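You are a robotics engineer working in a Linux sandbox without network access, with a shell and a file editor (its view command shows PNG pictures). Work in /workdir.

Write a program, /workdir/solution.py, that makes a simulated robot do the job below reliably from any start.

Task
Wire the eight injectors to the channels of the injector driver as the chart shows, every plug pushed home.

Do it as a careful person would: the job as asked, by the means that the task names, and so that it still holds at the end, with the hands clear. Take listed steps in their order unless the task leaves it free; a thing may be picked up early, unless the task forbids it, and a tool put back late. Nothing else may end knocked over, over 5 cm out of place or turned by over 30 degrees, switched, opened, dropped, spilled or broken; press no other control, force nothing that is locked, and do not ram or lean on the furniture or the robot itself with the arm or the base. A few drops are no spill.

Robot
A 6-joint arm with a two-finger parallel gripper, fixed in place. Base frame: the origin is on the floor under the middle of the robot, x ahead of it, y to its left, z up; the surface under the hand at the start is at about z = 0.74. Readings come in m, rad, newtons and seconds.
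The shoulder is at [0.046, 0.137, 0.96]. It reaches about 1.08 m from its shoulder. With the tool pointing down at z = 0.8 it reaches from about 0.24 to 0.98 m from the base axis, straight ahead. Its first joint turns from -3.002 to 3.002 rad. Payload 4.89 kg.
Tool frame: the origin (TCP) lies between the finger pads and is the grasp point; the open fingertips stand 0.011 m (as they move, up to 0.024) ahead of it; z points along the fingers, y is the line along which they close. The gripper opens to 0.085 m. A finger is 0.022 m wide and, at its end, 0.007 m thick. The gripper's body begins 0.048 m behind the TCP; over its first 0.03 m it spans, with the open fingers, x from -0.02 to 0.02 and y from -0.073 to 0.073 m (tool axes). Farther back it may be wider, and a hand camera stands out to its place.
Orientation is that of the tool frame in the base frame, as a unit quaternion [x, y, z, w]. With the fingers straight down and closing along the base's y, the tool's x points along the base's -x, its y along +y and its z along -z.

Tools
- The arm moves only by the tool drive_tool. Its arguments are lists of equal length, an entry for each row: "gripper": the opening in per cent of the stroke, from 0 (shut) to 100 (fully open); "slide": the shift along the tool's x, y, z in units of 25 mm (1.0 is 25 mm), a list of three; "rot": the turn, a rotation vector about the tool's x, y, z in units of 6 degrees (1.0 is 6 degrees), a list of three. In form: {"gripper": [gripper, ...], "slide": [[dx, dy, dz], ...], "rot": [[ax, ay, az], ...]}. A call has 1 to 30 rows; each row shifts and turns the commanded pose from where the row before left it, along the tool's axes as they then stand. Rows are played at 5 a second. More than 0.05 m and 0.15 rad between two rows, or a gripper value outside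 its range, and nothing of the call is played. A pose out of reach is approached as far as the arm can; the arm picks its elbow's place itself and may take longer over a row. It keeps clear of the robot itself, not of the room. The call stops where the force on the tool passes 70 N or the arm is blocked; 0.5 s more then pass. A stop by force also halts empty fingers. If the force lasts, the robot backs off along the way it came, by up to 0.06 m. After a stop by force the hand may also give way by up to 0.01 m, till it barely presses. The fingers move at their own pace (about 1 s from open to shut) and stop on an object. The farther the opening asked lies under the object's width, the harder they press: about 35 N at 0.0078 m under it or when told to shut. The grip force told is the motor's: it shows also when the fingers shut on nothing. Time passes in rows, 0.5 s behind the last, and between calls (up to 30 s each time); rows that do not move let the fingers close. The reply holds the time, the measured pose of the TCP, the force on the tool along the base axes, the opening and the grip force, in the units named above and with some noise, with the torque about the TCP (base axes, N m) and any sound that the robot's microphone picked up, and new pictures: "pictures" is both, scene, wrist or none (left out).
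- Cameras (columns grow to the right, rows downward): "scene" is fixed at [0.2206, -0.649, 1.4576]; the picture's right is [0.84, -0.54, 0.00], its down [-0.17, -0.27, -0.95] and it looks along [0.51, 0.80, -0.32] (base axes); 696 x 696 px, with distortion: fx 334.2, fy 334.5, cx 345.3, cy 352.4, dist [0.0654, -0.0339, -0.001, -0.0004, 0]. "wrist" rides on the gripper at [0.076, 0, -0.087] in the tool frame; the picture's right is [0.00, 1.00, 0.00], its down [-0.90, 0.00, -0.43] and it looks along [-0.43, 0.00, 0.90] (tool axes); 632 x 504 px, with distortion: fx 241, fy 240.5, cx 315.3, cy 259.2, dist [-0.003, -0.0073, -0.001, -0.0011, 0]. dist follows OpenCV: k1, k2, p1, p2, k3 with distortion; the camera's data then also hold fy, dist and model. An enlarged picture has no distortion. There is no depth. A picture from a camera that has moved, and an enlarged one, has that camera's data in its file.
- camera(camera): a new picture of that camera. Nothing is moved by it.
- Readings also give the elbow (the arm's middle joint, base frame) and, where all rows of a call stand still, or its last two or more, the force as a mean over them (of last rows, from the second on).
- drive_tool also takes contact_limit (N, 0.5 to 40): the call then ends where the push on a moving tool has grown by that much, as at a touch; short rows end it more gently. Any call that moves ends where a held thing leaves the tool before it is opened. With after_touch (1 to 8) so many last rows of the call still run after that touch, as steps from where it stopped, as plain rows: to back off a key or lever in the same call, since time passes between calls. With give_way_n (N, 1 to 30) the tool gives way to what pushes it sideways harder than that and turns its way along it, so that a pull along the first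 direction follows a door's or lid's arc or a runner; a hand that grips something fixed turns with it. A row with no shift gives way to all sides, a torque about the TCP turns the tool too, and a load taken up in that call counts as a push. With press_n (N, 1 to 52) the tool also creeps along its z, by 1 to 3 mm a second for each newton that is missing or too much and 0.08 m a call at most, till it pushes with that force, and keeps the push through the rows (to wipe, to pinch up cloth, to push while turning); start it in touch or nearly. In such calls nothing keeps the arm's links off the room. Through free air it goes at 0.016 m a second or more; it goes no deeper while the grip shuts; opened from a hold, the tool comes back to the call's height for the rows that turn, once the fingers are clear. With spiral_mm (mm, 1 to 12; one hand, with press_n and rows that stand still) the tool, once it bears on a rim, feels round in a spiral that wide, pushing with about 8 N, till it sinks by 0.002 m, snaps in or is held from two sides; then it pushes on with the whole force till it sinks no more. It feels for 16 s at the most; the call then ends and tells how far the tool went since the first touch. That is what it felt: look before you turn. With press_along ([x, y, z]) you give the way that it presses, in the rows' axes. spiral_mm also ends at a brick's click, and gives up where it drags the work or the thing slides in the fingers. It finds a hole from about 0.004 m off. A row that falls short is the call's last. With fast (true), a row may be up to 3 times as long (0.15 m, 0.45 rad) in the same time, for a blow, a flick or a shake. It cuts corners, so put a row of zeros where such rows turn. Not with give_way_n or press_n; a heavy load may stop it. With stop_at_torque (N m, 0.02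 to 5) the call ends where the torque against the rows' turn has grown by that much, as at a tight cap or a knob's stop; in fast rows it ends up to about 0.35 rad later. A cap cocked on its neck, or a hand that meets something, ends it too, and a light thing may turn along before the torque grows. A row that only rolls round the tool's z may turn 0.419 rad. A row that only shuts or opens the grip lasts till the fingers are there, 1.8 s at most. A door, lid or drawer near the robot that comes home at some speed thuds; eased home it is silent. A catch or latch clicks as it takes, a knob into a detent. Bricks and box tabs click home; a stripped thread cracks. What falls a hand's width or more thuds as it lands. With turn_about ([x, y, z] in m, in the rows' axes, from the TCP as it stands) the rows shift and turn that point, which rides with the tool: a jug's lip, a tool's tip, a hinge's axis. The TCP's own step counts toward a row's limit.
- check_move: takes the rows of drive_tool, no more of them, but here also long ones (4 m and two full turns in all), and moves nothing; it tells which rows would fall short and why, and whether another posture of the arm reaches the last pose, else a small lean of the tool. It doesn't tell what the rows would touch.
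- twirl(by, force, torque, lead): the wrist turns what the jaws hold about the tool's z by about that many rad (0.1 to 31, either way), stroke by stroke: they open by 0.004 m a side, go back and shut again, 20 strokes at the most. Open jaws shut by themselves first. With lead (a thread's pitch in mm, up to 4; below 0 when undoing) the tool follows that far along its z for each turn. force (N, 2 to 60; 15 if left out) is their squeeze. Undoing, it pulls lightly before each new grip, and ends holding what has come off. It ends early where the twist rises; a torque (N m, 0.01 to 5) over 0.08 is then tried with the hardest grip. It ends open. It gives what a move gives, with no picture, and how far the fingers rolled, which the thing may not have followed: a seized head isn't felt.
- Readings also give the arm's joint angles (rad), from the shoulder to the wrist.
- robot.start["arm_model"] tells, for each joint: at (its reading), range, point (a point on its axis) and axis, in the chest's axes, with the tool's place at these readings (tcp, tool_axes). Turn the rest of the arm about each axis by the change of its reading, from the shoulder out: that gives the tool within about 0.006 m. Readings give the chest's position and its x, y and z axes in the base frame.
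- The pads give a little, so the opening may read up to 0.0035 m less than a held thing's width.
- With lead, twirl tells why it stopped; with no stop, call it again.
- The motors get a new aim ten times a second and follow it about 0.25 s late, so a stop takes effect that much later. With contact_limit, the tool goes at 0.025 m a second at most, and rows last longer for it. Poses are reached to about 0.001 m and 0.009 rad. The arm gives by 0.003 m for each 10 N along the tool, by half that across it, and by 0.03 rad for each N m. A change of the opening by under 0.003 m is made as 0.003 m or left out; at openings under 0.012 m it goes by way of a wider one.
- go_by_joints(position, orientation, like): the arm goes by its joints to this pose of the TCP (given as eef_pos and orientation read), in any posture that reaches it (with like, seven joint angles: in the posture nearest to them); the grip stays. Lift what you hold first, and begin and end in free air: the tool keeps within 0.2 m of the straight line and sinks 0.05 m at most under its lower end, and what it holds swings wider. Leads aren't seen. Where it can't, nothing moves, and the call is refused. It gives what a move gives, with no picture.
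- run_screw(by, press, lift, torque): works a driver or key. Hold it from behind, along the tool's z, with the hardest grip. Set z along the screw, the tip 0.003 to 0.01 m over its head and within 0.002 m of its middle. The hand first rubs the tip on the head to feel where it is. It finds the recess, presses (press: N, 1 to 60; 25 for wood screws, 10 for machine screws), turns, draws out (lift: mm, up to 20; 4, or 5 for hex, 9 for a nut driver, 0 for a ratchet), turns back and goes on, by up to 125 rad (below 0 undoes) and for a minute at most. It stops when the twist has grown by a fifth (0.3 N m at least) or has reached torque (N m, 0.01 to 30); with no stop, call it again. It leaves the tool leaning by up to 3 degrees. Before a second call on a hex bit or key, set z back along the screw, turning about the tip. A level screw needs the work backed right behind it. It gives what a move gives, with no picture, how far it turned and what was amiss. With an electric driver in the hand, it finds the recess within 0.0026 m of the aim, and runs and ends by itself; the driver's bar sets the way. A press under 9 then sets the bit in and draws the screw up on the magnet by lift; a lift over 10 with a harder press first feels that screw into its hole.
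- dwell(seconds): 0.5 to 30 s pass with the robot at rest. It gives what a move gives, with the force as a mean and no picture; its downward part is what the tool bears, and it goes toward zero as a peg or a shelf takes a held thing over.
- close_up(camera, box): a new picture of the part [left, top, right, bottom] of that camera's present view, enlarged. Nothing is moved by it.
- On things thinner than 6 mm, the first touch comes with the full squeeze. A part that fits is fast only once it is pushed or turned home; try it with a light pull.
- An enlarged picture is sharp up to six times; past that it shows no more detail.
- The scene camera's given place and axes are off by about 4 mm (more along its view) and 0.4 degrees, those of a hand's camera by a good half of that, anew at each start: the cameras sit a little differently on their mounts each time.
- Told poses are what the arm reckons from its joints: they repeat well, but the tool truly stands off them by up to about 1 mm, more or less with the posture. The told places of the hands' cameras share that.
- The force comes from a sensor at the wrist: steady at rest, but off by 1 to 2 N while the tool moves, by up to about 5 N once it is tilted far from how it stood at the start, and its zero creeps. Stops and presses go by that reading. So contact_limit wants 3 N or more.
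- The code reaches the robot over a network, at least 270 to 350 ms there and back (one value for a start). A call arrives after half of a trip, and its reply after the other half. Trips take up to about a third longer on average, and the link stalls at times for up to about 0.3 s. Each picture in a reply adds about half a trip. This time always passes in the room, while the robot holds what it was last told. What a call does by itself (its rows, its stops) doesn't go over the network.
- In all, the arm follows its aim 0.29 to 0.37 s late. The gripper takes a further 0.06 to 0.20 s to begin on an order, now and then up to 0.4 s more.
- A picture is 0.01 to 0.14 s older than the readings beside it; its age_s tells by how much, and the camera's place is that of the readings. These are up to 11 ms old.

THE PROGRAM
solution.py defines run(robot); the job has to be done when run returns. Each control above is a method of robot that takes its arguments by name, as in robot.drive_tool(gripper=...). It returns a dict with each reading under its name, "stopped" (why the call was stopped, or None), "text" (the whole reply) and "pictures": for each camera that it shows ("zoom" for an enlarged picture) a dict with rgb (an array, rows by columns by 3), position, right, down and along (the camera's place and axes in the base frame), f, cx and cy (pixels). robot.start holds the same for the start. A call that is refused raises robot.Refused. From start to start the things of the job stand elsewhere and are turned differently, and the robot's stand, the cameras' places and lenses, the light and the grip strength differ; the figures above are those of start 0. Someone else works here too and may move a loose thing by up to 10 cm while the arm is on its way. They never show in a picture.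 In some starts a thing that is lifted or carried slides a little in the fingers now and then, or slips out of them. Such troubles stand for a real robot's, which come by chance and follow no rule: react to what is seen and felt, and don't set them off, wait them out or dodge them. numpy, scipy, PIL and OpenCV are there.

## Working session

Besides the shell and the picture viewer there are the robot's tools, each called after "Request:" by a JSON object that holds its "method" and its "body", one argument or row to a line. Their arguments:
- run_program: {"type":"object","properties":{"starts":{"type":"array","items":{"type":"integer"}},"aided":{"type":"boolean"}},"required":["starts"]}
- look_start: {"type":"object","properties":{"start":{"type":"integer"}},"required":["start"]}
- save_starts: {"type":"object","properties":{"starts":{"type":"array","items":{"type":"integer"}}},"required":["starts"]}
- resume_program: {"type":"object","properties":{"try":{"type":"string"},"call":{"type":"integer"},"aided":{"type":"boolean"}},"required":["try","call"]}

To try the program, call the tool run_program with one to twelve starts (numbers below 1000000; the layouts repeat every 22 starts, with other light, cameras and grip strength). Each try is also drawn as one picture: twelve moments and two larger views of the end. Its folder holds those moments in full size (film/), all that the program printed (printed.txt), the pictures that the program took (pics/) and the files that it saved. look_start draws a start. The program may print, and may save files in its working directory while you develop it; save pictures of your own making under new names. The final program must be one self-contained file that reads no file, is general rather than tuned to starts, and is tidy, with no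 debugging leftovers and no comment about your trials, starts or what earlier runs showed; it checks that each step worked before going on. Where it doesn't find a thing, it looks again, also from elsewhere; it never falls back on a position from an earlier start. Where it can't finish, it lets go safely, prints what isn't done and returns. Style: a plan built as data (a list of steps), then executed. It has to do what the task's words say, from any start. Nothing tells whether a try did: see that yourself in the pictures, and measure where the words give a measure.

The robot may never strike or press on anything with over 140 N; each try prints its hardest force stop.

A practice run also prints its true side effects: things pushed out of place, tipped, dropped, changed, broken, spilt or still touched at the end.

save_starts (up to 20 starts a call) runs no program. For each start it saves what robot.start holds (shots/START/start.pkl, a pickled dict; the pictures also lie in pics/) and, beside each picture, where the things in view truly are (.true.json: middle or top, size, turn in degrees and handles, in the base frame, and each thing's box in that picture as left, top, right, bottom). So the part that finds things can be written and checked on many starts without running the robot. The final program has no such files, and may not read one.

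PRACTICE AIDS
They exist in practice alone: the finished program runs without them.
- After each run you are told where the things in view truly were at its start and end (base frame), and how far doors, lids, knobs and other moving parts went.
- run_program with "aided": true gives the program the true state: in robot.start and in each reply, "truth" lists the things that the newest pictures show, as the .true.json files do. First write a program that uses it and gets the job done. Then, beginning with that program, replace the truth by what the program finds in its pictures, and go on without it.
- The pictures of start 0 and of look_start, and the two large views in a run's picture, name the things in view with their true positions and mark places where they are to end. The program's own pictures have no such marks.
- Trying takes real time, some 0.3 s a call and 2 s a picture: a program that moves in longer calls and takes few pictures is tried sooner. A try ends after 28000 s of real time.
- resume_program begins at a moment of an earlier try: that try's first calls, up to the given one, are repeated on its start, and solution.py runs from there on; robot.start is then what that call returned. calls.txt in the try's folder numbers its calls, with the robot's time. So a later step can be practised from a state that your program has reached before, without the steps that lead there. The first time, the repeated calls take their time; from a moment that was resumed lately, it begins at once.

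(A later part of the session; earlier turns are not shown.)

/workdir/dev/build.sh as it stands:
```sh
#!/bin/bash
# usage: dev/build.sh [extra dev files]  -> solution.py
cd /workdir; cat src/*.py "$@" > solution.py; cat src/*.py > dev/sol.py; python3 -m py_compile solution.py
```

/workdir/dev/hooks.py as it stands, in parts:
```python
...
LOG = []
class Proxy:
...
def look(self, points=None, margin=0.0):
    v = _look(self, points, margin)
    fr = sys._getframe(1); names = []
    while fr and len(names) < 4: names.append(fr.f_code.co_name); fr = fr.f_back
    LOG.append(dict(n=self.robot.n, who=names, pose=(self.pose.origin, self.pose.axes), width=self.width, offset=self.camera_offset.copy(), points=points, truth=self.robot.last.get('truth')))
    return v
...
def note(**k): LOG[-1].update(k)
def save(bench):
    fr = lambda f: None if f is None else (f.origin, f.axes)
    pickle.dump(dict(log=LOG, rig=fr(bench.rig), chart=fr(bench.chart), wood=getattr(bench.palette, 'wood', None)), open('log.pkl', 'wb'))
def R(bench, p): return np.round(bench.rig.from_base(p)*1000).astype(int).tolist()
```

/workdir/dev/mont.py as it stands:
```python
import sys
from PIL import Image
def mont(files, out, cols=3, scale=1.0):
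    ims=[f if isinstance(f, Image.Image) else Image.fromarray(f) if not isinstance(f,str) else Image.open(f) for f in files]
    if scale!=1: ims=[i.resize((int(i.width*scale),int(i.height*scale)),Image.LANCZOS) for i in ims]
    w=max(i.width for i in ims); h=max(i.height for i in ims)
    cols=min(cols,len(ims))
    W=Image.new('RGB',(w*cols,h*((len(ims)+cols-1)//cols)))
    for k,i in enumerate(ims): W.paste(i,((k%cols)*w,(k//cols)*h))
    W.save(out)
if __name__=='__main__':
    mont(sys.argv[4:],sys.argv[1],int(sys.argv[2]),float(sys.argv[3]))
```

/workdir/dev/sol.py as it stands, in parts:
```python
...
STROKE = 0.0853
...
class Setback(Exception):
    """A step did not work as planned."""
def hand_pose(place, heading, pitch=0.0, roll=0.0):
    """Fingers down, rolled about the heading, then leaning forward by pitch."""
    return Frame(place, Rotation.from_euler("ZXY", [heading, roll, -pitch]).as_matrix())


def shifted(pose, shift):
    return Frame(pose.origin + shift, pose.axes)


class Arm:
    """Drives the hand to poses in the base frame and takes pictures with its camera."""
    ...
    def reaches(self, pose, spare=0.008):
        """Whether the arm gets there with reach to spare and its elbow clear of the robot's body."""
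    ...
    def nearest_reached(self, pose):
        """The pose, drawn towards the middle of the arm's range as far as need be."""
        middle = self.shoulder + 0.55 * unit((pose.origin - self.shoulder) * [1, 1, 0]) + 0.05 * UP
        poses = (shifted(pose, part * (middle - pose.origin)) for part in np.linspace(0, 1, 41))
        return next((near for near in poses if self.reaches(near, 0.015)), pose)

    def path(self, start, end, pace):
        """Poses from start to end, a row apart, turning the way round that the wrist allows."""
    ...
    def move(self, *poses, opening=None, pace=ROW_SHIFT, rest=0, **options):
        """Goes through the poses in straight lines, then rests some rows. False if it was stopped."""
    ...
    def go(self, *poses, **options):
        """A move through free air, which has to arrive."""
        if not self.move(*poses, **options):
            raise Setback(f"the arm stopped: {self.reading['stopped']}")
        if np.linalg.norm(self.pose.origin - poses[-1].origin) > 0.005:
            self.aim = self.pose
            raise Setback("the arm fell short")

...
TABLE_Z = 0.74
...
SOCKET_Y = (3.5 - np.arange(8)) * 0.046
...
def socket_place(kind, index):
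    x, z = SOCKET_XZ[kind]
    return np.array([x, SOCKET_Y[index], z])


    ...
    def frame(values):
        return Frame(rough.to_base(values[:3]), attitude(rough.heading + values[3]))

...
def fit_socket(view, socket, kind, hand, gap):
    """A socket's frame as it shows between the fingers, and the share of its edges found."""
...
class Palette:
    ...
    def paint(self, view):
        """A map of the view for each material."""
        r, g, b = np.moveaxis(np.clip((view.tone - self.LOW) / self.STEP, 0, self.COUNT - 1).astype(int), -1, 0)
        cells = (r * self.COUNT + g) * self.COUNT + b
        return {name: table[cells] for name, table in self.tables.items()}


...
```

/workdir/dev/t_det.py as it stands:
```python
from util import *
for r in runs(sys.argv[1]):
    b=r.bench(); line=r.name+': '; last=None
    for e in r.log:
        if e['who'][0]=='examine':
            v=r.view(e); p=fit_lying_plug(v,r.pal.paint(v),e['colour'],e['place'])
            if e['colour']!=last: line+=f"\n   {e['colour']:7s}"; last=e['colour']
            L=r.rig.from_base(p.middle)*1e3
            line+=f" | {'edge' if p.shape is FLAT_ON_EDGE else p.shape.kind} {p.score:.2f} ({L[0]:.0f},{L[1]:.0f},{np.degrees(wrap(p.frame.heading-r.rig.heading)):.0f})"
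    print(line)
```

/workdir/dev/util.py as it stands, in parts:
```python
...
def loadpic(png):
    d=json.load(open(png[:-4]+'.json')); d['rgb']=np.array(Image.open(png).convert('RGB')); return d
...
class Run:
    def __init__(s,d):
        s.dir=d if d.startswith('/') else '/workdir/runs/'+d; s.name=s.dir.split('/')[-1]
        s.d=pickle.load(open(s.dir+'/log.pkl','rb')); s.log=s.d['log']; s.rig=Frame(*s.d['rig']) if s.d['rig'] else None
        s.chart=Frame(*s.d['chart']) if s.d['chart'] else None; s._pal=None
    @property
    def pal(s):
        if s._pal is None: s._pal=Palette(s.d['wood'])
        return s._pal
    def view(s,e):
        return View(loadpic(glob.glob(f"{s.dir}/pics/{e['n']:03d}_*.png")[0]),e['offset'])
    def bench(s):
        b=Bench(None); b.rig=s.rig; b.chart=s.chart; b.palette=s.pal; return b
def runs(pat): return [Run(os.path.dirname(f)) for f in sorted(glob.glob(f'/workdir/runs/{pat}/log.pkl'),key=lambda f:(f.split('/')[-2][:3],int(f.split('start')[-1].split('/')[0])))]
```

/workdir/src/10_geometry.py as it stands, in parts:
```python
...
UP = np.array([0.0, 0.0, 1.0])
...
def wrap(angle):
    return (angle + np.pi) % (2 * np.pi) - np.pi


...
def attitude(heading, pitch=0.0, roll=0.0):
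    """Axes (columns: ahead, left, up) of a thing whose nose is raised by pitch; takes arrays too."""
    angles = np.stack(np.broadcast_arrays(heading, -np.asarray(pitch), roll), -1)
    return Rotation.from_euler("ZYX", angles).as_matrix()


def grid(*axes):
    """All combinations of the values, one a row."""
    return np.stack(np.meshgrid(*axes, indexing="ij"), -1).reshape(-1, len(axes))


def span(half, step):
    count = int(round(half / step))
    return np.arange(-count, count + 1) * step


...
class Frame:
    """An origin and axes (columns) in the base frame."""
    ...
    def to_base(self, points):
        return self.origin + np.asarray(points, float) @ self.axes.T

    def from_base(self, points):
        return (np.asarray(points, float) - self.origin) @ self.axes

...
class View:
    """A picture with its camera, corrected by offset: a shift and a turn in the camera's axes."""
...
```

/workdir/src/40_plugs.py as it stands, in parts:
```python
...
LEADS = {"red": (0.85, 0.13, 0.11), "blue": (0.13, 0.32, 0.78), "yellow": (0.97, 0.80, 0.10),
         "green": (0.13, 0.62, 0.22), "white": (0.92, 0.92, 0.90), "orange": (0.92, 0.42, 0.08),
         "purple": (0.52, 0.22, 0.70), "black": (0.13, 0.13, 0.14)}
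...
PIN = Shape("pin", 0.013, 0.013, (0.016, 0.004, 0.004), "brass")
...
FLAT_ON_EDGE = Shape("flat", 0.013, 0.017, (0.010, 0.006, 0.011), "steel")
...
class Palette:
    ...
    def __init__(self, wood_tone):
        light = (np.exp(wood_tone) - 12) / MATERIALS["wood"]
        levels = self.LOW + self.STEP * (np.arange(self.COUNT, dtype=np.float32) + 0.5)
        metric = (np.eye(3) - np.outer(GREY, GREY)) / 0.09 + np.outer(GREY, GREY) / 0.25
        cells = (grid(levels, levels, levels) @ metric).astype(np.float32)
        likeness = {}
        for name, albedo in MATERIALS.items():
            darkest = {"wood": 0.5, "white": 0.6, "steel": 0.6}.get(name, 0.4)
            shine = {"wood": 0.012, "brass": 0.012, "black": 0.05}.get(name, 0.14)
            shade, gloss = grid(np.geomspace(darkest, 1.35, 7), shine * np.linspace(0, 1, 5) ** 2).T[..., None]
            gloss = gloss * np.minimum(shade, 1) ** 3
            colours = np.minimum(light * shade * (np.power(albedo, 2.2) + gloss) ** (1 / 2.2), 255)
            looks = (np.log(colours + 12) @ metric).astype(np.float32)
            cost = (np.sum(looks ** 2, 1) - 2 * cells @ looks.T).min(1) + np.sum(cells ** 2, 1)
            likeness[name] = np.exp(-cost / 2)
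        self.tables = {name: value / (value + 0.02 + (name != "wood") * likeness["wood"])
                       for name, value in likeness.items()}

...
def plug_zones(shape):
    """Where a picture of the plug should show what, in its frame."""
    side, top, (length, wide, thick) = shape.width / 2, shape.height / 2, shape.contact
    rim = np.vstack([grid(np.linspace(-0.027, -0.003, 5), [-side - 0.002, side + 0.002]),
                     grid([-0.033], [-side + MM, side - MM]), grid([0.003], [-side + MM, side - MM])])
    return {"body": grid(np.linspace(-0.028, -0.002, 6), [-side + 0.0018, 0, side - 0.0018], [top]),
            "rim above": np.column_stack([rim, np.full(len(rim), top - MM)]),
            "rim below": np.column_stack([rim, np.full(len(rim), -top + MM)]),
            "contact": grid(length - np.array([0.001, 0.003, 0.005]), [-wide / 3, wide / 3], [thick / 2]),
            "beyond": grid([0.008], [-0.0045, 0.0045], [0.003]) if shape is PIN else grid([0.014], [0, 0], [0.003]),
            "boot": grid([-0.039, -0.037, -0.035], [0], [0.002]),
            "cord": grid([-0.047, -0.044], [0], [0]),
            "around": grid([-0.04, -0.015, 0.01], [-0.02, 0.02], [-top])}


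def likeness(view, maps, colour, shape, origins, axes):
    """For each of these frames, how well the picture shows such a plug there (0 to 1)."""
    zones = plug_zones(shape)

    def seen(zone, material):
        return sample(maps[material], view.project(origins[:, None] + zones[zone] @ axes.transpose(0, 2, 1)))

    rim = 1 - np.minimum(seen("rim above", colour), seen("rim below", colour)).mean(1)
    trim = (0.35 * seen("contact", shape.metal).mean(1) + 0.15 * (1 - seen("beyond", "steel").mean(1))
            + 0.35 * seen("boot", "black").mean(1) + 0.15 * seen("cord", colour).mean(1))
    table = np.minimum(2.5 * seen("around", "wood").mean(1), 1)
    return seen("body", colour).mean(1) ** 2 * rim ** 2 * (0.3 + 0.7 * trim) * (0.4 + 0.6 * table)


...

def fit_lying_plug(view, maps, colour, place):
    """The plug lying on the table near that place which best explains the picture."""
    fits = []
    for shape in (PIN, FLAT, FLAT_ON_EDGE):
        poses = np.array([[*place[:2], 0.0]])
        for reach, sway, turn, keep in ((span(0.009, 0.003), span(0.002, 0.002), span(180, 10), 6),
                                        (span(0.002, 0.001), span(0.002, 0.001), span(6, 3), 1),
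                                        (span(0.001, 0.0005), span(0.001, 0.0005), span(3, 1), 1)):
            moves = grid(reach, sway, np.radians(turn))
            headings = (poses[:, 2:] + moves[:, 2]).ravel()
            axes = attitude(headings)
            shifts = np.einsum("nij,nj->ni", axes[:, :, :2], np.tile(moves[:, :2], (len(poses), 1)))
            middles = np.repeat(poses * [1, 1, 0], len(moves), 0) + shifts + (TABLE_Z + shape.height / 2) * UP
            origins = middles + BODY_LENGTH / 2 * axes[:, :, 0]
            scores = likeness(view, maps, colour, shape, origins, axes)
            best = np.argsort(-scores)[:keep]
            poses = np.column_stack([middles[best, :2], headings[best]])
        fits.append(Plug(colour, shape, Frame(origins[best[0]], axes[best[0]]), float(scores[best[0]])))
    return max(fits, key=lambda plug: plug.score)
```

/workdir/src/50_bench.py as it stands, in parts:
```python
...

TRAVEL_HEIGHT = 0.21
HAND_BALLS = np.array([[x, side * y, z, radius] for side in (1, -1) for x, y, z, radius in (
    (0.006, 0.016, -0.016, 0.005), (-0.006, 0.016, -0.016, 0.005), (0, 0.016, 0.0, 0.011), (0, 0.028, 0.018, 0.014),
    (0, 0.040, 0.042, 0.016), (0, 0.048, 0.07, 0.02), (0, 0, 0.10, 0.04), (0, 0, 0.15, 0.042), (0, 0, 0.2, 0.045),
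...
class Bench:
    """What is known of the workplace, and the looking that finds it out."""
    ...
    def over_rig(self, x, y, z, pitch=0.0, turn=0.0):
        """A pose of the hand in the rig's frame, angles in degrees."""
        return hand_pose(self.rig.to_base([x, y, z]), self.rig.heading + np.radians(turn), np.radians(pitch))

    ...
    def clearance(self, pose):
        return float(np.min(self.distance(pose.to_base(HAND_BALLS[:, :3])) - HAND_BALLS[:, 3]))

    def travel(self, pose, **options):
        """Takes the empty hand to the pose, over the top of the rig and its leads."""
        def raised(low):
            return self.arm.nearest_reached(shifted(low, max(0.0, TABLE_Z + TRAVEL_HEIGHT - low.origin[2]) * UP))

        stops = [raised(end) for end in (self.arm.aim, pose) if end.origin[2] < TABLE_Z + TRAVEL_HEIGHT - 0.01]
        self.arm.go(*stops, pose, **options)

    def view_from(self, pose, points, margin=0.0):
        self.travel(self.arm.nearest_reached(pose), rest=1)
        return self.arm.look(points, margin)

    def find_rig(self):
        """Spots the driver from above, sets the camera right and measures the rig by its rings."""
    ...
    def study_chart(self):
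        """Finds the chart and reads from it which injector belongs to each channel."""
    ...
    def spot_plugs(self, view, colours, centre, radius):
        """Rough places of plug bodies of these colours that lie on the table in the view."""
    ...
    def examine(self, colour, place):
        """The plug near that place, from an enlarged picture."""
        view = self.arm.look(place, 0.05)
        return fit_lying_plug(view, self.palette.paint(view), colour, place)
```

View /workdir/pics/a.png

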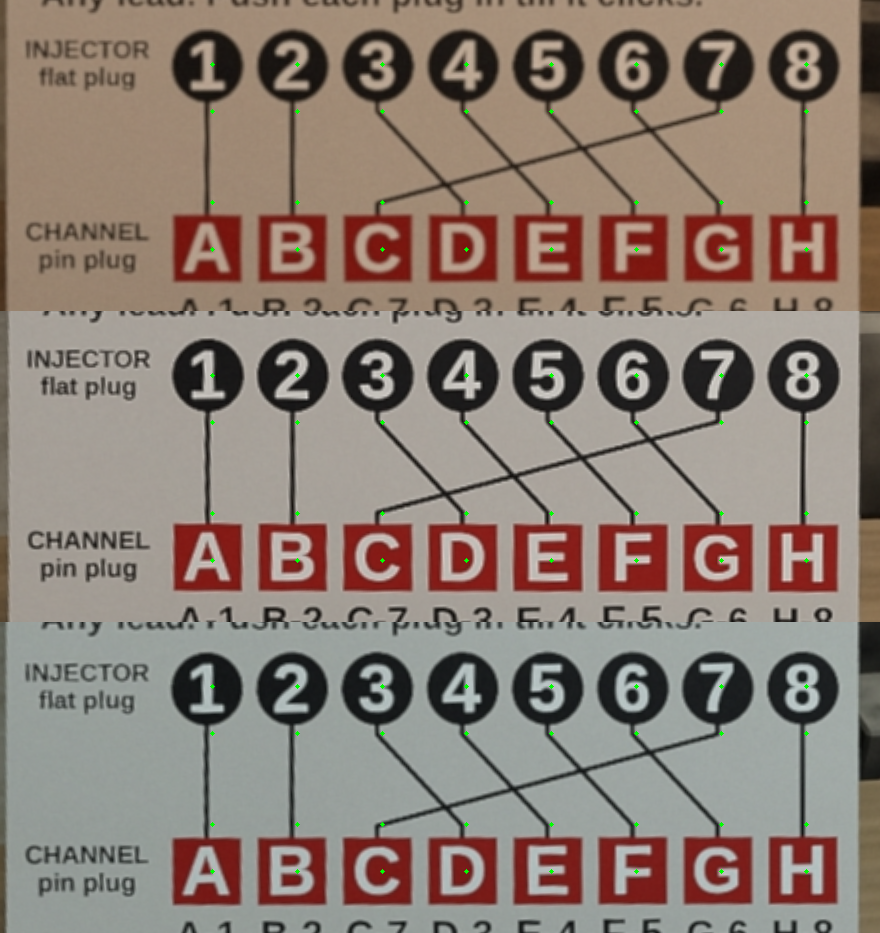

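```bash
cd /workdir && ls runs/012_start10/pics | grep png | tr '\n' ' '; cat runs/012_start10/calls.txt | tr '\n' ';'; python3 - <<'E'
import sys; sys.path.insert(0,'/workdir/dev')
from util import *
a,b=runs('012*')
print([e['n'] for e in b.log])
E
```

```text
000_scene.png 000_wrist.png 003_wrist.png 006_zoom.png 008_zoom.png 011_wrist.png 012_zoom.png 014_wrist.png 1 1.5 s drive_tool;2 3.5 s drive_tool;3 3.8 s camera;4 7.6 s drive_tool;5 8.0 s close_up;6 10.4 s drive_tool;7 10.9 s close_up;8 14.4 s drive_tool;9 14.7 s camera;10 15.7 s close_up;11 19.0 s drive_tool;12 19.4 s camera;[3, 5, 7, 9, 10, 12]
```

```bash
cd /workdir && python3 - <<'E'
s=open('dev/util.py').read()
s=s.replace('''        return View(loadpic(glob.glob(f"{s.dir}/pics/{e['n']:03d}_*.png")[0]),e['offset'])''','''        return View(loadpic(e['png']),e['offset'])''')
s=s.replace("s._pal=None\n","s._pal=None\n        P=sorted((f for f in glob.glob(s.dir+'/pics/*.png') if '/000_' not in f),key=lambda f:int(f.split('/')[-1].split('_')[0]))\n        for i,(e,f) in enumerate(zip(s.log,P)): e['png']=f; e['i']=i\n",1)
open('dev/util.py','w').write(s)
E
python3 dev/t_det.py '012*' && python3 - <<'E'
import sys; sys.path.insert(0,'/workdir/dev')
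from util import *
a,b=runs('012*')
v=b.view(b.log[-1]); M=b.pal.paint(v)
z=[a.view(e).rgb for e in a.log if e.get('colour')=='black'][:1]
mont([v.rgb]+z,'/workdir/pics/b.png',2,1)
E
```

```text
012_start9: 
   red     | flat 0.82 (-52,232,-99) | pin 0.77 (-93,239,-98) | edge 0.08 (-46,272,74) | pin 0.05 (-39,319,82)
   blue    | flat 0.92 (27,265,-88) | pin 0.81 (-16,266,-89)
   yellow  | pin 0.83 (66,277,-84) | flat 0.91 (109,280,-88) | edge 0.12 (103,320,96) | pin 0.06 (54,396,101)
   green   | flat 0.92 (185,289,-85) | pin 0.84 (144,286,-85)
   white   | pin 0.91 (-106,-216,61) | flat 0.92 (-70,-236,59) | pin 0.14 (205,-274,67) | pin 0.06 (111,-247,155)
   orange  | flat 0.89 (26,-280,84) | pin 0.78 (-16,-275,83) | pin 0.09 (20,-323,-100) | pin 0.06 (16,-360,-92)
   purple  | pin 0.86 (66,-265,102) | flat 0.93 (110,-263,104) | edge 0.11 (116,-324,74) | pin 0.12 (83,-395,-116)
   black   | edge 0.92 (199,-282,60) | edge 0.36 (170,-448,178) | pin 0.83 (164,-260,60) | edge 0.37 (-6,-599,5)
012_start10: 
```

View /workdir/pics/b.png

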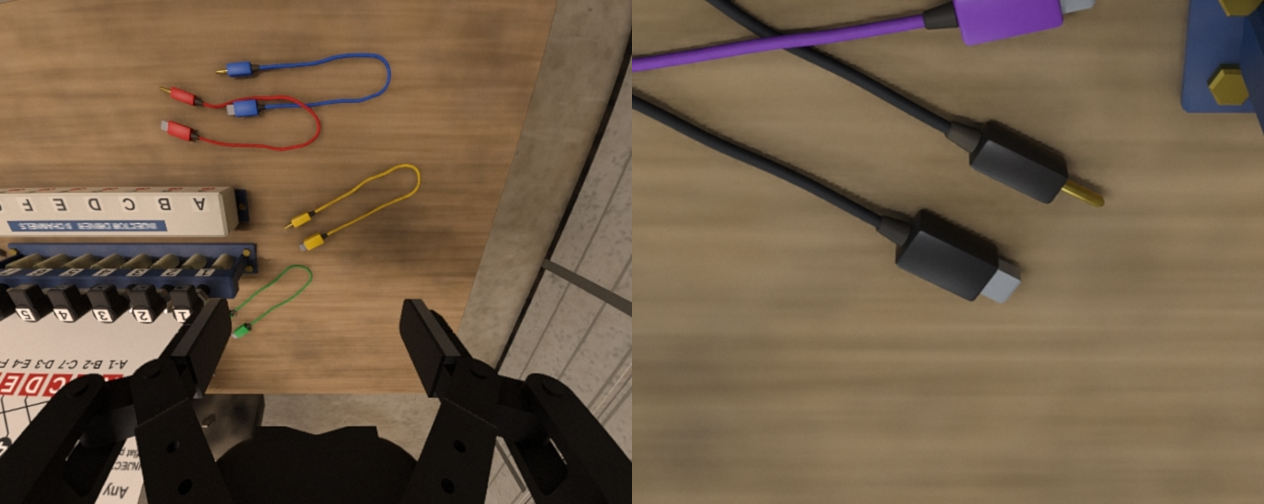

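```bash
cd /workdir && python3 - <<'E'
s=open('src/50_bench.py').read()
s+='''    def search(self, colours, kind, places):
        """Looks down on each place in turn; gives the plugs of this kind from the first that shows any."""
        for place in places:
            x, y, _ = self.rig.from_base(place)
            corners = self.rig.to_base(grid(x + span(0.17, 0.34), y + span(0.19, 0.38), [0]))
            view = self.view_from(self.over_rig(x + 0.015, y, 0.27), place, 0.17)
            plugs = {}
            for colour, spot in self.spot_plugs(view, colours, place, 0.22):
                if colour not in plugs:
                    plug = self.examine(colour, spot)
                    if plug.score > SURE and plug.shape.kind == kind:
                        plugs[colour] = plug
            if plugs:
                return list(plugs.values())
        raise Setback(f"no loose {kind} plug of {', '.join(colours)} was found")


'''
s=s.replace("            corners = self.rig.to_base(grid(x + span(0.17, 0.34), y + span(0.19, 0.38), [0]))\n","")
s=s.replace("colour, place)\n\n\n    def search","colour, place)\n\n    def search")
s=s.replace("TRAVEL_HEIGHT = 0.21\n","TRAVEL_HEIGHT = 0.21\nSURE = 0.42\n")
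s=s.replace("self.travel(self.arm.nearest_reached(pose), rest=1)","self.travel(self.arm.nearest_reached(pose), opening=STROKE, rest=1)")
open('src/50_bench.py','w').write(s)
s=open('src/40_plugs.py').read()
s=s.replace("return max(fits, key=lambda plug: plug.score)","return max(fits, key=lambda plug: plug.score * (0.85 if plug.shape is FLAT_ON_EDGE else 1))")
open('src/40_plugs.py','w').write(s)
E
cat > src/60_skills.py <<'E'
# --------------------------------------------------------------------------- handling plugs

GRIP_BACK, FINGER_REACH, FINGER_ROOM = 0.018, 0.0236, 0.009
HOVER, STANDOFF = 0.06, 0.012
GIVE = 0.00032


def raised(pose, height):
    """The pose drawn back along the fingers."""
    return shifted(pose, height * pose.axes[:, 2])


def hand_for(target, held):
    """The hand's pose that puts the held plug (a frame in the hand) on the target frame."""
    axes = target.axes @ held.axes.T
    return Frame(target.origin - axes @ held.origin, axes)


class Fitter:
    """Takes plugs off the table and pushes them home."""

    def __init__(self, bench):
        self.bench, self.arm = bench, bench.arm
        self.seated = {}

    def grasp_for(self, plug):
        """The most upright grasp that the arm reaches clear of the rig, the fingertips clear of cords."""
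        side = (plug.shape.width + FINGER_ROOM) / 2 + 0.0066
        leans = grid([6, 0, 14, 22, -8], span(28, 4), span(12, 6))
        for pitch, roll, turn in np.radians(leans[np.argsort(np.abs(leans - [6, 0, 0]) @ [1, 1.2, 1.5])]):
            pose = hand_pose(plug.frame.to_base([-GRIP_BACK, 0, 0]), plug.frame.heading + turn, pitch, roll)
            tips = pose.to_base(grid([-0.011, 0.011], [0, -side, side], [-FINGER_REACH]))[:, 2] - TABLE_Z
            pose = raised(pose, max(0.0047 - tips[::3].min(), 0.001 - tips.min()) / pose.axes[2, 2])
            if all(self.arm.reaches(p) and self.bench.clearance(p) > 0.003 for p in (pose, raised(pose, HOVER))):
                return pose
        raise Setback(f"the {plug.colour} {plug.shape.kind} plug cannot be reached")

    def pick(self, plug):
        """Grips the plug where a close look shows it; gives its frame in the hand."""
        arm = self.arm
        self.bench.travel(raised(self.grasp_for(plug), HOVER), opening=0.05, rest=1)
        for _ in range(3):
            seen = self.bench.examine(plug.colour, plug.middle)
            if seen.score < SURE or seen.shape.kind != plug.shape.kind:
                raise Setback(f"the {plug.colour} plug is not where it was")
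            moved = np.linalg.norm(seen.middle - plug.middle) + 0.04 * abs(wrap(seen.frame.heading - plug.frame.heading))
            plug, grasp = seen, self.grasp_for(seen)
            if moved < 0.01:
                break
            arm.go(raised(grasp, HOVER), rest=1)
        arm.go(raised(grasp, 0.025), opening=plug.shape.width + FINGER_ROOM, pace=0.02)
        arm.move(grasp, contact_limit=8)
        if np.linalg.norm(arm.pose.origin - grasp.origin) > 0.004:
            raise Setback("the fingers met something on their way down")
        arm.move(opening=0, rest=2)
        if not -0.0035 < arm.width - plug.shape.width < 0.002:
            raise Setback("the grip did not close on the plug")
        pitch = np.arcsin(arm.pose.axes[:, 2] @ plug.frame.ahead)
        return plug, Frame(arm.pose.from_base(plug.frame.origin) * [1, 0, 1], attitude(0, pitch))

    def carry(self, plug, held, index):
        """Brings the held plug round the driver's corner and up before its socket."""
        arm, rig, kind = self.arm, self.bench.rig, plug.shape.kind
        x, y, _ = rig.from_base(plug.middle)
        socket_x, socket_y, socket_z = socket_place(kind, index)
        stops = [raised(arm.aim, 0.035)]
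        if x > -0.04 and abs(y) > 0.19:
            turn = np.degrees(wrap(plug.frame.heading - rig.heading))
            stops.append(self.bench.over_rig(-0.07, np.sign(y) * max(abs(y), 0.25), 0.07, 6, turn))
        if kind == "pin":
            stops.append(self.bench.over_rig(-0.075, socket_y, 0.06, 6))
        else:
            stops += [shifted(stops[-1], 0.07 * UP), self.bench.over_rig(0.01, socket_y, TRAVEL_HEIGHT, 6)]
        before = shifted(self.bench.socket(kind, index), -(plug.shape.contact[0] + STANDOFF) * rig.ahead)
        arm.go(*map(arm.nearest_reached, stops[1:]), hand_for(before, held), pace=0.03, rest=1) if False else \
            arm.go(stops[0], *map(arm.nearest_reached, stops[1:]), hand_for(before, held), pace=0.03, rest=1)

    def push_home(self, plug, held, index):
        """Lines the contact up with the socket as both show in one picture, and pushes till it clicks."""
        arm, kind, length = self.arm, plug.shape.kind, plug.shape.contact[0]
        socket = self.bench.socket(kind, index)
        view = arm.look([socket.origin, arm.pose.to_base(held.to_base([-0.04, 0, 0]))], 0.012)
        seen, found = fit_socket(view, socket, kind, arm.pose, arm.width)
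        note(held=(held.origin, held.axes), colour=plug.colour, kind=kind, index=index)
        print('   socket', (socket.from_base(seen.origin)*1e3).round(1), round(found, 2), 'w', arm.width)
        socket = seen

        def advance(*depths, pace):
            arm.move(*(hand_for(shifted(socket, d * socket.ahead), held) for d in depths), pace=pace, rest=2)
            at = socket.from_base(arm.pose.to_base(held.origin))
            print('   adv', round(depths[-1]*1e3, 1), (at*1e3).round(1), (arm.force @ socket.axes).round(1), arm.width, arm.sounds, arm.reading['stopped'])
            return at[0], -arm.force @ socket.ahead

        arm.sounds.clear()
        advance(-length - 0.003, pace=0.005)
        depth, force = advance(-length + 0.005, pace=0.003)
        if force > 10:
            arm.look([socket.origin, arm.pose.to_base(held.to_base([-0.04, 0, 0]))], 0.012)
            advance(-length - STANDOFF, pace=0.005)
            raise Setback("the contact missed its socket")
        for push in (22, 32, 42, 52):
            depth, force = advance(push * GIVE, pace=0.004)
            if any("snap" in sound for sound in arm.sounds):
                advance(depth + 0.001, pace=0.005)
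                return
        raise Setback("the plug did not click")

    def let_go(self, width):
        arm = self.arm
        arm.move(opening=width + FINGER_ROOM, rest=2)
        arm.go(raised(arm.aim, 0.05))

    def connect(self, kind, index, colours, places):
        plugs = self.bench.search(colours, kind, places)
        plug = min(plugs, key=lambda p: self.bench.rig.from_base(p.middle)[0])
        print(kind, index, plug.colour, R(self.bench, plug.middle), round(np.degrees(wrap(plug.frame.heading - self.bench.rig.heading))), round(plug.score, 2), 't', self.arm.robot.t)
        plug, held = self.pick(plug)
        print('   held', (held.origin*1e3).round(1), round(np.degrees(held.pitch)), self.arm.width, round(plug.score, 2))
        self.carry(plug, held, index)
        self.push_home(plug, held, index)
        self.let_go(plug.shape.width)
        self.seated[kind, index] = plug.colour


E
python3 - <<'E'
s=open('/workdir/src/60_skills.py').read()
s=s.replace('''        arm.go(*map(arm.nearest_reached, stops[1:]), hand_for(before, held), pace=0.03, rest=1) if False else \\
            arm.go(''','''        arm.go(''')
open('/workdir/src/60_skills.py','w').write(s)
E
cat > dev/full1.py <<'E'


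def run(robot):
    arm = Arm(Proxy(robot)); b = Bench(arm); f = Fitter(b)
    try:
        b.find_rig(); b.study_chart()
        for ch in (3, 4, 5, 6, 7, 2, 1, 0):
            s = 1 if ch < 4 else -1
            cols = [c for c in (list(LEADS)[:4] if s > 0 else list(LEADS)[4:]) if c not in f.seated.values()]
            f.connect('pin', ch, cols, b.rig.to_base([[-0.08, s*0.26, 0], [0.1, s*0.3, 0], [-0.1, 0, 0]]))
            f.connect('flat', b.wiring[ch], [f.seated['pin', ch]], b.rig.to_base([[-0.08, SOCKET_Y[ch] + s*0.12, 0], [0.08, s*0.3, 0], [-0.1, 0, 0]]))
    except Exception: traceback.print_exc()
    save(b)
E
dev/build.sh dev/hooks.py dev/full1.py
```

```text
(no output)
```

Request:
{"method": "run_program", "body": {
  "starts": [0]
}}

```text
start 0: the program ran to its end; ended at 92 s after 50 calls; force stops 0; side effects: il red lead b is still touched; picture: runs/013_start0/film.png
truly, at the start (base frame, m): red injector lead middle [0.367, 0.504, 0.743]; red pin plug middle [0.399, 0.395, 0.746], turned -153.0 degrees; red flat plug middle [0.435, 0.417, 0.746], turned -153.0 degrees; blue injector lead middle [0.358, 0.68, 0.743]; blue pin plug middle [0.396, 0.573, 0.746], turned -150.0 degrees; blue flat plug middle [0.431, 0.597, 0.747], turned -150.0 degrees; yellow injector lead middle [0.413, 0.672, 0.744]; yellow pin plug middle [0.494, 0.592, 0.746], turned -124.0 degrees; yellow flat plug middle [0.515, 0.629, 0.746], turned -124.0 degrees; green injector lead middle [0.469, 0.769, 0.743]; green pin plug middle [0.533, 0.675, 0.746], turned -135.0 degrees; green flat plug middle [0.561, 0.707, 0.746], turned -135.0 degrees; white injector lead middle [0.775, -0.03, 0.743]; white pin plug middle [0.718, 0.069, 0.746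], turned 19.0 degrees; white flat plug middle [0.759, 0.08, 0.746], turned 19.0 degrees; orange injector lead middle [0.809, 0.075, 0.743]
truly, at the end (base frame, m): red injector lead middle [0.618, 0.366, 0.851]; red pin plug middle [0.615, 0.379, 0.77], turned -45.0 degrees; red flat plug middle [0.627, 0.457, 0.887], turned 135.0 degrees; blue injector lead middle [0.358, 0.68, 0.743]; blue pin plug middle [0.396, 0.573, 0.746], turned -150.0 degrees; blue flat plug middle [0.431, 0.597, 0.747], turned -150.0 degrees; yellow injector lead middle [0.413, 0.672, 0.744]; yellow pin plug middle [0.494, 0.592, 0.746], turned -124.0 degrees; yellow flat plug middle [0.515, 0.629, 0.746], turned -124.0 degrees; green injector lead middle [0.469, 0.769, 0.743]; green pin plug middle [0.533, 0.675, 0.746], turned -135.0 degrees; green flat plug middle [0.561, 0.707, 0.746], turned -135.0 degrees; white injector lead middle [0.775, -0.03, 0.743]; white pin plug middle [0.718, 0.069, 0.746], turned 19.0 degrees; white flat plug middle [0.759, 0.08, 0.746], turned 19.0 degrees; orange injector lead middle [0.809, 0.075, 0.743]
pin 3 red [-152, 191, 6] -108 0.72 t 18.1
   held [ 17.9   0.  -25.1] -6 0.0133 0.73
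   socket [0.9 0.3 0.3] 0.91 w 0.0133
   adv -19.0 [-19.2   0.2   0. ] [0.  0.1 0.3] 0.0127 [] None
   adv -11.0 [-13.    0.2  -0.2] [-6.8  0.3 -0.8] 0.0127 [] None
   adv 7.0 [-1.9  0.2 -0.9] [-26.9  -0.4   4.5] 0.0127 ['heard: snap'] None
   adv -0.9 [-1.9  0.2 -1. ] [-3.8 -1.7 -1.8] 0.0127 ['heard: snap'] None
flat 2 red [-69, 140, 6] 36 0.77 t 50.9
   held [ 18.1  -0.  -25.2] -6 0.0169 0.6
   socket [-0.5 -0.   0.6] 0.77 w 0.0172
   adv -13.0 [-13.9   0.7   0.6] [-5.5  1.5  1.7] 0.0172 [] None
   adv -5.0 [-8.   0.8  1. ] [-11.7   2.9   2.8] 0.0172 [] None
   adv -22.0 [-21.7   0.6   0.6] [ 0.1  0.  -0.2] 0.0169 [] None
Traceback (most recent call last):
  File "solution.py", line 935, in run
    f.connect('flat', b.wiring[ch], [f.seated['pin', ch]], b.rig.to_base([[-0.08, SOCKET_Y[ch] + s*0.12, 0], [0.08, s*0.3, 0], [-0.1, 0, 0]]))
    ~~~~~~~~~^^^^^^^^^^^^^^^^^^^^^^^^^^^^^^^^^^^^^^^^^^^^^^^^^^^^^^^^^^^^^^^^^^^^^^^^^^^^^^^^^^^^^^^^^^^^^^^^^^^^^^^^^^^^^^^^^^^^^^^^^^^^^^^^^
  File "solution.py", line 892, in connect
    self.push_home(plug, held, index)
    ~~~~~~~~~~~~~~^^^^^^^^^^^^^^^^^^^
  File "solution.py", line 872, in push_home
    raise Setback("the contact missed its socket")
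<run_path>.Setback: the contact missed its socket
```

```bash
cd /workdir; python3 - <<'E'
import sys; sys.path.insert(0,'/workdir/dev')
from util import *
r=runs('013*')[0]
for e in r.log[-6:]: print(e['i'],e['who'])
mont([r.view(e).rgb for e in (r.log[-5],r.log[-3],r.log[-2],r.log[-1])],'/workdir/pics/a.png',2,1)
E
```

```text
15 ['examine', 'search', 'connect', 'run']
16 ['examine', 'pick', 'connect', 'run']
17 ['examine', 'pick', 'connect', 'run']
18 ['examine', 'pick', 'connect', 'run']
19 ['push_home', 'connect', 'run', '<module>']
20 ['push_home', 'connect', 'run', '<module>']
```

View /workdir/pics/a.png

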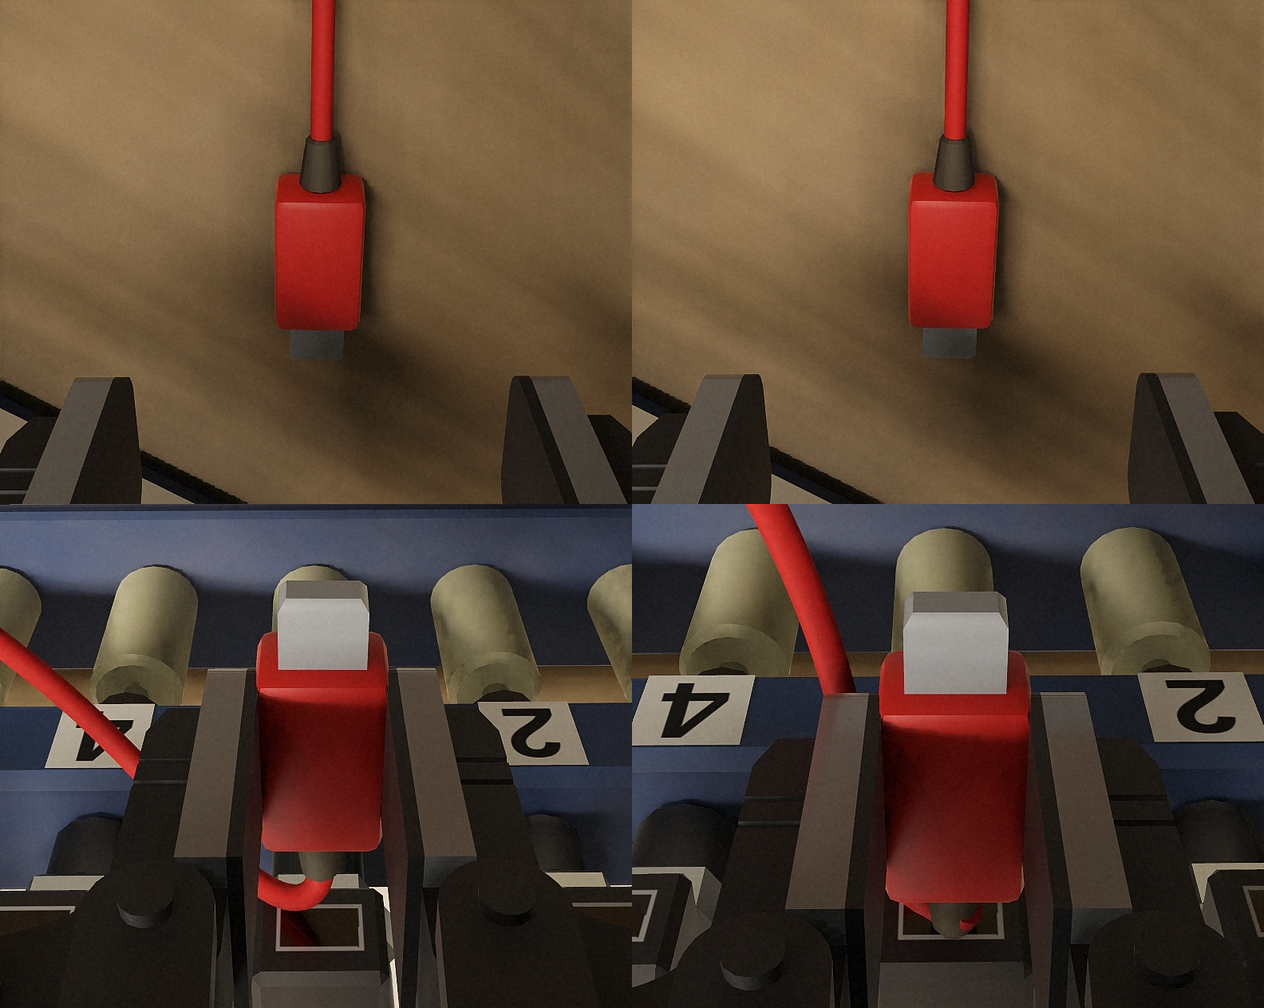

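```bash
cd /workdir && python3 - <<'E'
s=open('src/40_plugs.py').read()
s=s.replace('''            "beyond": grid([0.008], [-0.0045, 0.0045], [0.003]) if shape is PIN else grid([0.014], [0, 0], [0.003]),
''','''            "beside": grid([length * 0.7], [-wide / 2 - 0.0025, wide / 2 + 0.0025], [0.002]),
            "beyond": grid([length + 0.003, length + 0.007], [0], [0]),
''')
s=s.replace('''"cord": grid([-0.047, -0.044], [0], [0]),''','''"cord": grid([-0.049, -0.046, -0.043], [0], [0]),''')
old=s[s.index("    trim = ("):s.index("    table = np")]
s=s.replace(old,'''    trim = (0.3 * seen("contact", shape.metal).mean(1) + 0.1 * (1 - seen("beside", "steel").mean(1))
            + 0.15 * (1 - seen("beyond", colour).mean(1)) + 0.2 * seen("boot", "black").mean(1)
            + 0.25 * seen("cord", colour).mean(1))
''')
s=s.replace("(0.3 + 0.7 * trim)","(0.1 + 0.9 * trim)").replace('{"wood": 0.5, "white": 0.6, "steel": 0.6}','{"wood": 0.5, "white": 0.6, "steel": 0.45}')
open('src/40_plugs.py','w').write(s)

s=open('src/60_skills.py').read()
s=s.replace('''            arm.go(raised(grasp, HOVER), rest=1)
        arm.go(raised(grasp, 0.025)''','''            self.bench.travel(raised(grasp, HOVER), rest=1)
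        else:
            raise Setback(f"the looks at the {plug.colour} plug do not agree")
        arm.go(raised(grasp, 0.025)''')
s=s.replace('''        pitch = np.arcsin(arm.pose.axes[:, 2] @ plug.frame.ahead)
''','''        pitch = np.arcsin(arm.pose.axes[:, 2] @ plug.frame.ahead)
        self.taken_from = grasp
''')
s=s.replace('''    def connect(self''','''    def recover(self):
        arm = self.arm
        if arm.opening == 0 and arm.width > 0.008 and self.taken_from is not None:
            arm.move(shifted(arm.aim, -0.02*self.bench.rig.ahead), raised(self.taken_from, 0.06), pace=0.03)
            arm.move(self.taken_from, contact_limit=6)
        self.taken_from = None
        arm.move(opening=0.028, rest=2)
        arm.move(raised(arm.aim, 0.05))

    def connect(self''')
s=s.replace("        self.seated = {}\n","        self.seated = {}\n        self.taken_from = None\n")
s=s.replace("        self.let_go(plug.shape.width)\n","        self.let_go(plug.shape.width)\n        self.taken_from = None\n")
open('src/60_skills.py','w').write(s)
E
cat > dev/full1.py <<'E'


def run(robot):
    arm = Arm(Proxy(robot)); b = Bench(arm); f = Fitter(b)
    def attempt(*a):
        for k in range(3):
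            try: return f.connect(*a)
            except Setback as e:
                print('SETBACK', e, 'pic', len(LOG) - 1, 'call', arm.robot.n); f.recover()
        raise Setback('gave up')
    try:
        b.find_rig(); b.study_chart()
        for ch in (3, 4, 5, 6, 7, 2, 1, 0):
            s = 1 if ch < 4 else -1
            cols = [c for c in (list(LEADS)[:4] if s > 0 else list(LEADS)[4:]) if c not in f.seated.values()]
            attempt('pin', ch, cols, b.rig.to_base([[-0.08, s*0.26, 0], [0.1, s*0.3, 0], [-0.1, 0, 0]]))
            attempt('flat', b.wiring[ch], [f.seated['pin', ch]], b.rig.to_base([[-0.08, SOCKET_Y[ch] + s*0.12, 0], [0.08, s*0.3, 0], [-0.1, 0, 0]]))
    except Exception: traceback.print_exc(limit=-1)
    try:
        b.view_from(b.over_rig(-0.12, 0, 0.27, 20), b.rig.to_base([-0.03, 0, 0.08]), 0.2)
    except Exception: traceback.print_exc(limit=-1)
    save(b)
E
dev/build.sh dev/hooks.py dev/full1.py; python3 - <<'E'
import sys; sys.path.insert(0,'/workdir/dev')
from util import *
r=runs('013*')[0]
for e in r.log:
    if e['who'][0]=='examine':
        v=r.view(e); p=fit_lying_plug(v,r.pal.paint(v),'red',e['points']); print(e['i'],p.shape.kind,p.shape.width,round(p.score,2),round(np.degrees(p.frame.heading)))
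E
python3 dev/t_det.py '012*9'
```

```text
6 flat 0.017 0.8 -61
7 pin 0.013 0.76 -63
8 flat 0.013 0.0 0
9 pin 0.013 0.0 -127
10 flat 0.013 0.0 -81
11 flat 0.013 0.0 115
12 pin 0.013 0.79 -62
15 flat 0.017 0.81 81
16 flat 0.017 0.73 77
17 flat 0.017 0.82 81
18 flat 0.017 0.75 82
012_start9: 
   red     | flat 0.85 (-52,232,-99) | pin 0.81 (-93,240,-98) | pin 0.07 (-45,272,89) | pin 0.06 (-39,320,82)
   blue    | flat 0.92 (27,265,-88) | pin 0.83 (-16,266,-89)
   yellow  | pin 0.84 (66,277,-84) | flat 0.91 (109,280,-88) | pin 0.10 (106,321,90) | pin 0.06 (53,400,-86)
   green   | flat 0.92 (186,289,-85) | pin 0.85 (144,286,-85)
   white   | pin 0.92 (-106,-216,61) | flat 0.93 (-69,-236,60) | pin 0.11 (206,-274,67) | pin 0.05 (100,-244,165)
   orange  | flat 0.90 (26,-280,84) | pin 0.81 (-16,-275,83) | pin 0.08 (16,-319,-111) | pin 0.06 (12,-345,94)
   purple  | pin 0.88 (65,-266,100) | flat 0.93 (109,-264,104) | pin 0.10 (122,-334,-85) | pin 0.09 (83,-395,-116)
   black   | flat 0.91 (201,-281,60) | flat 0.33 (170,-448,179) | pin 0.84 (164,-260,60) | flat 0.28 (-9,-600,170)
```

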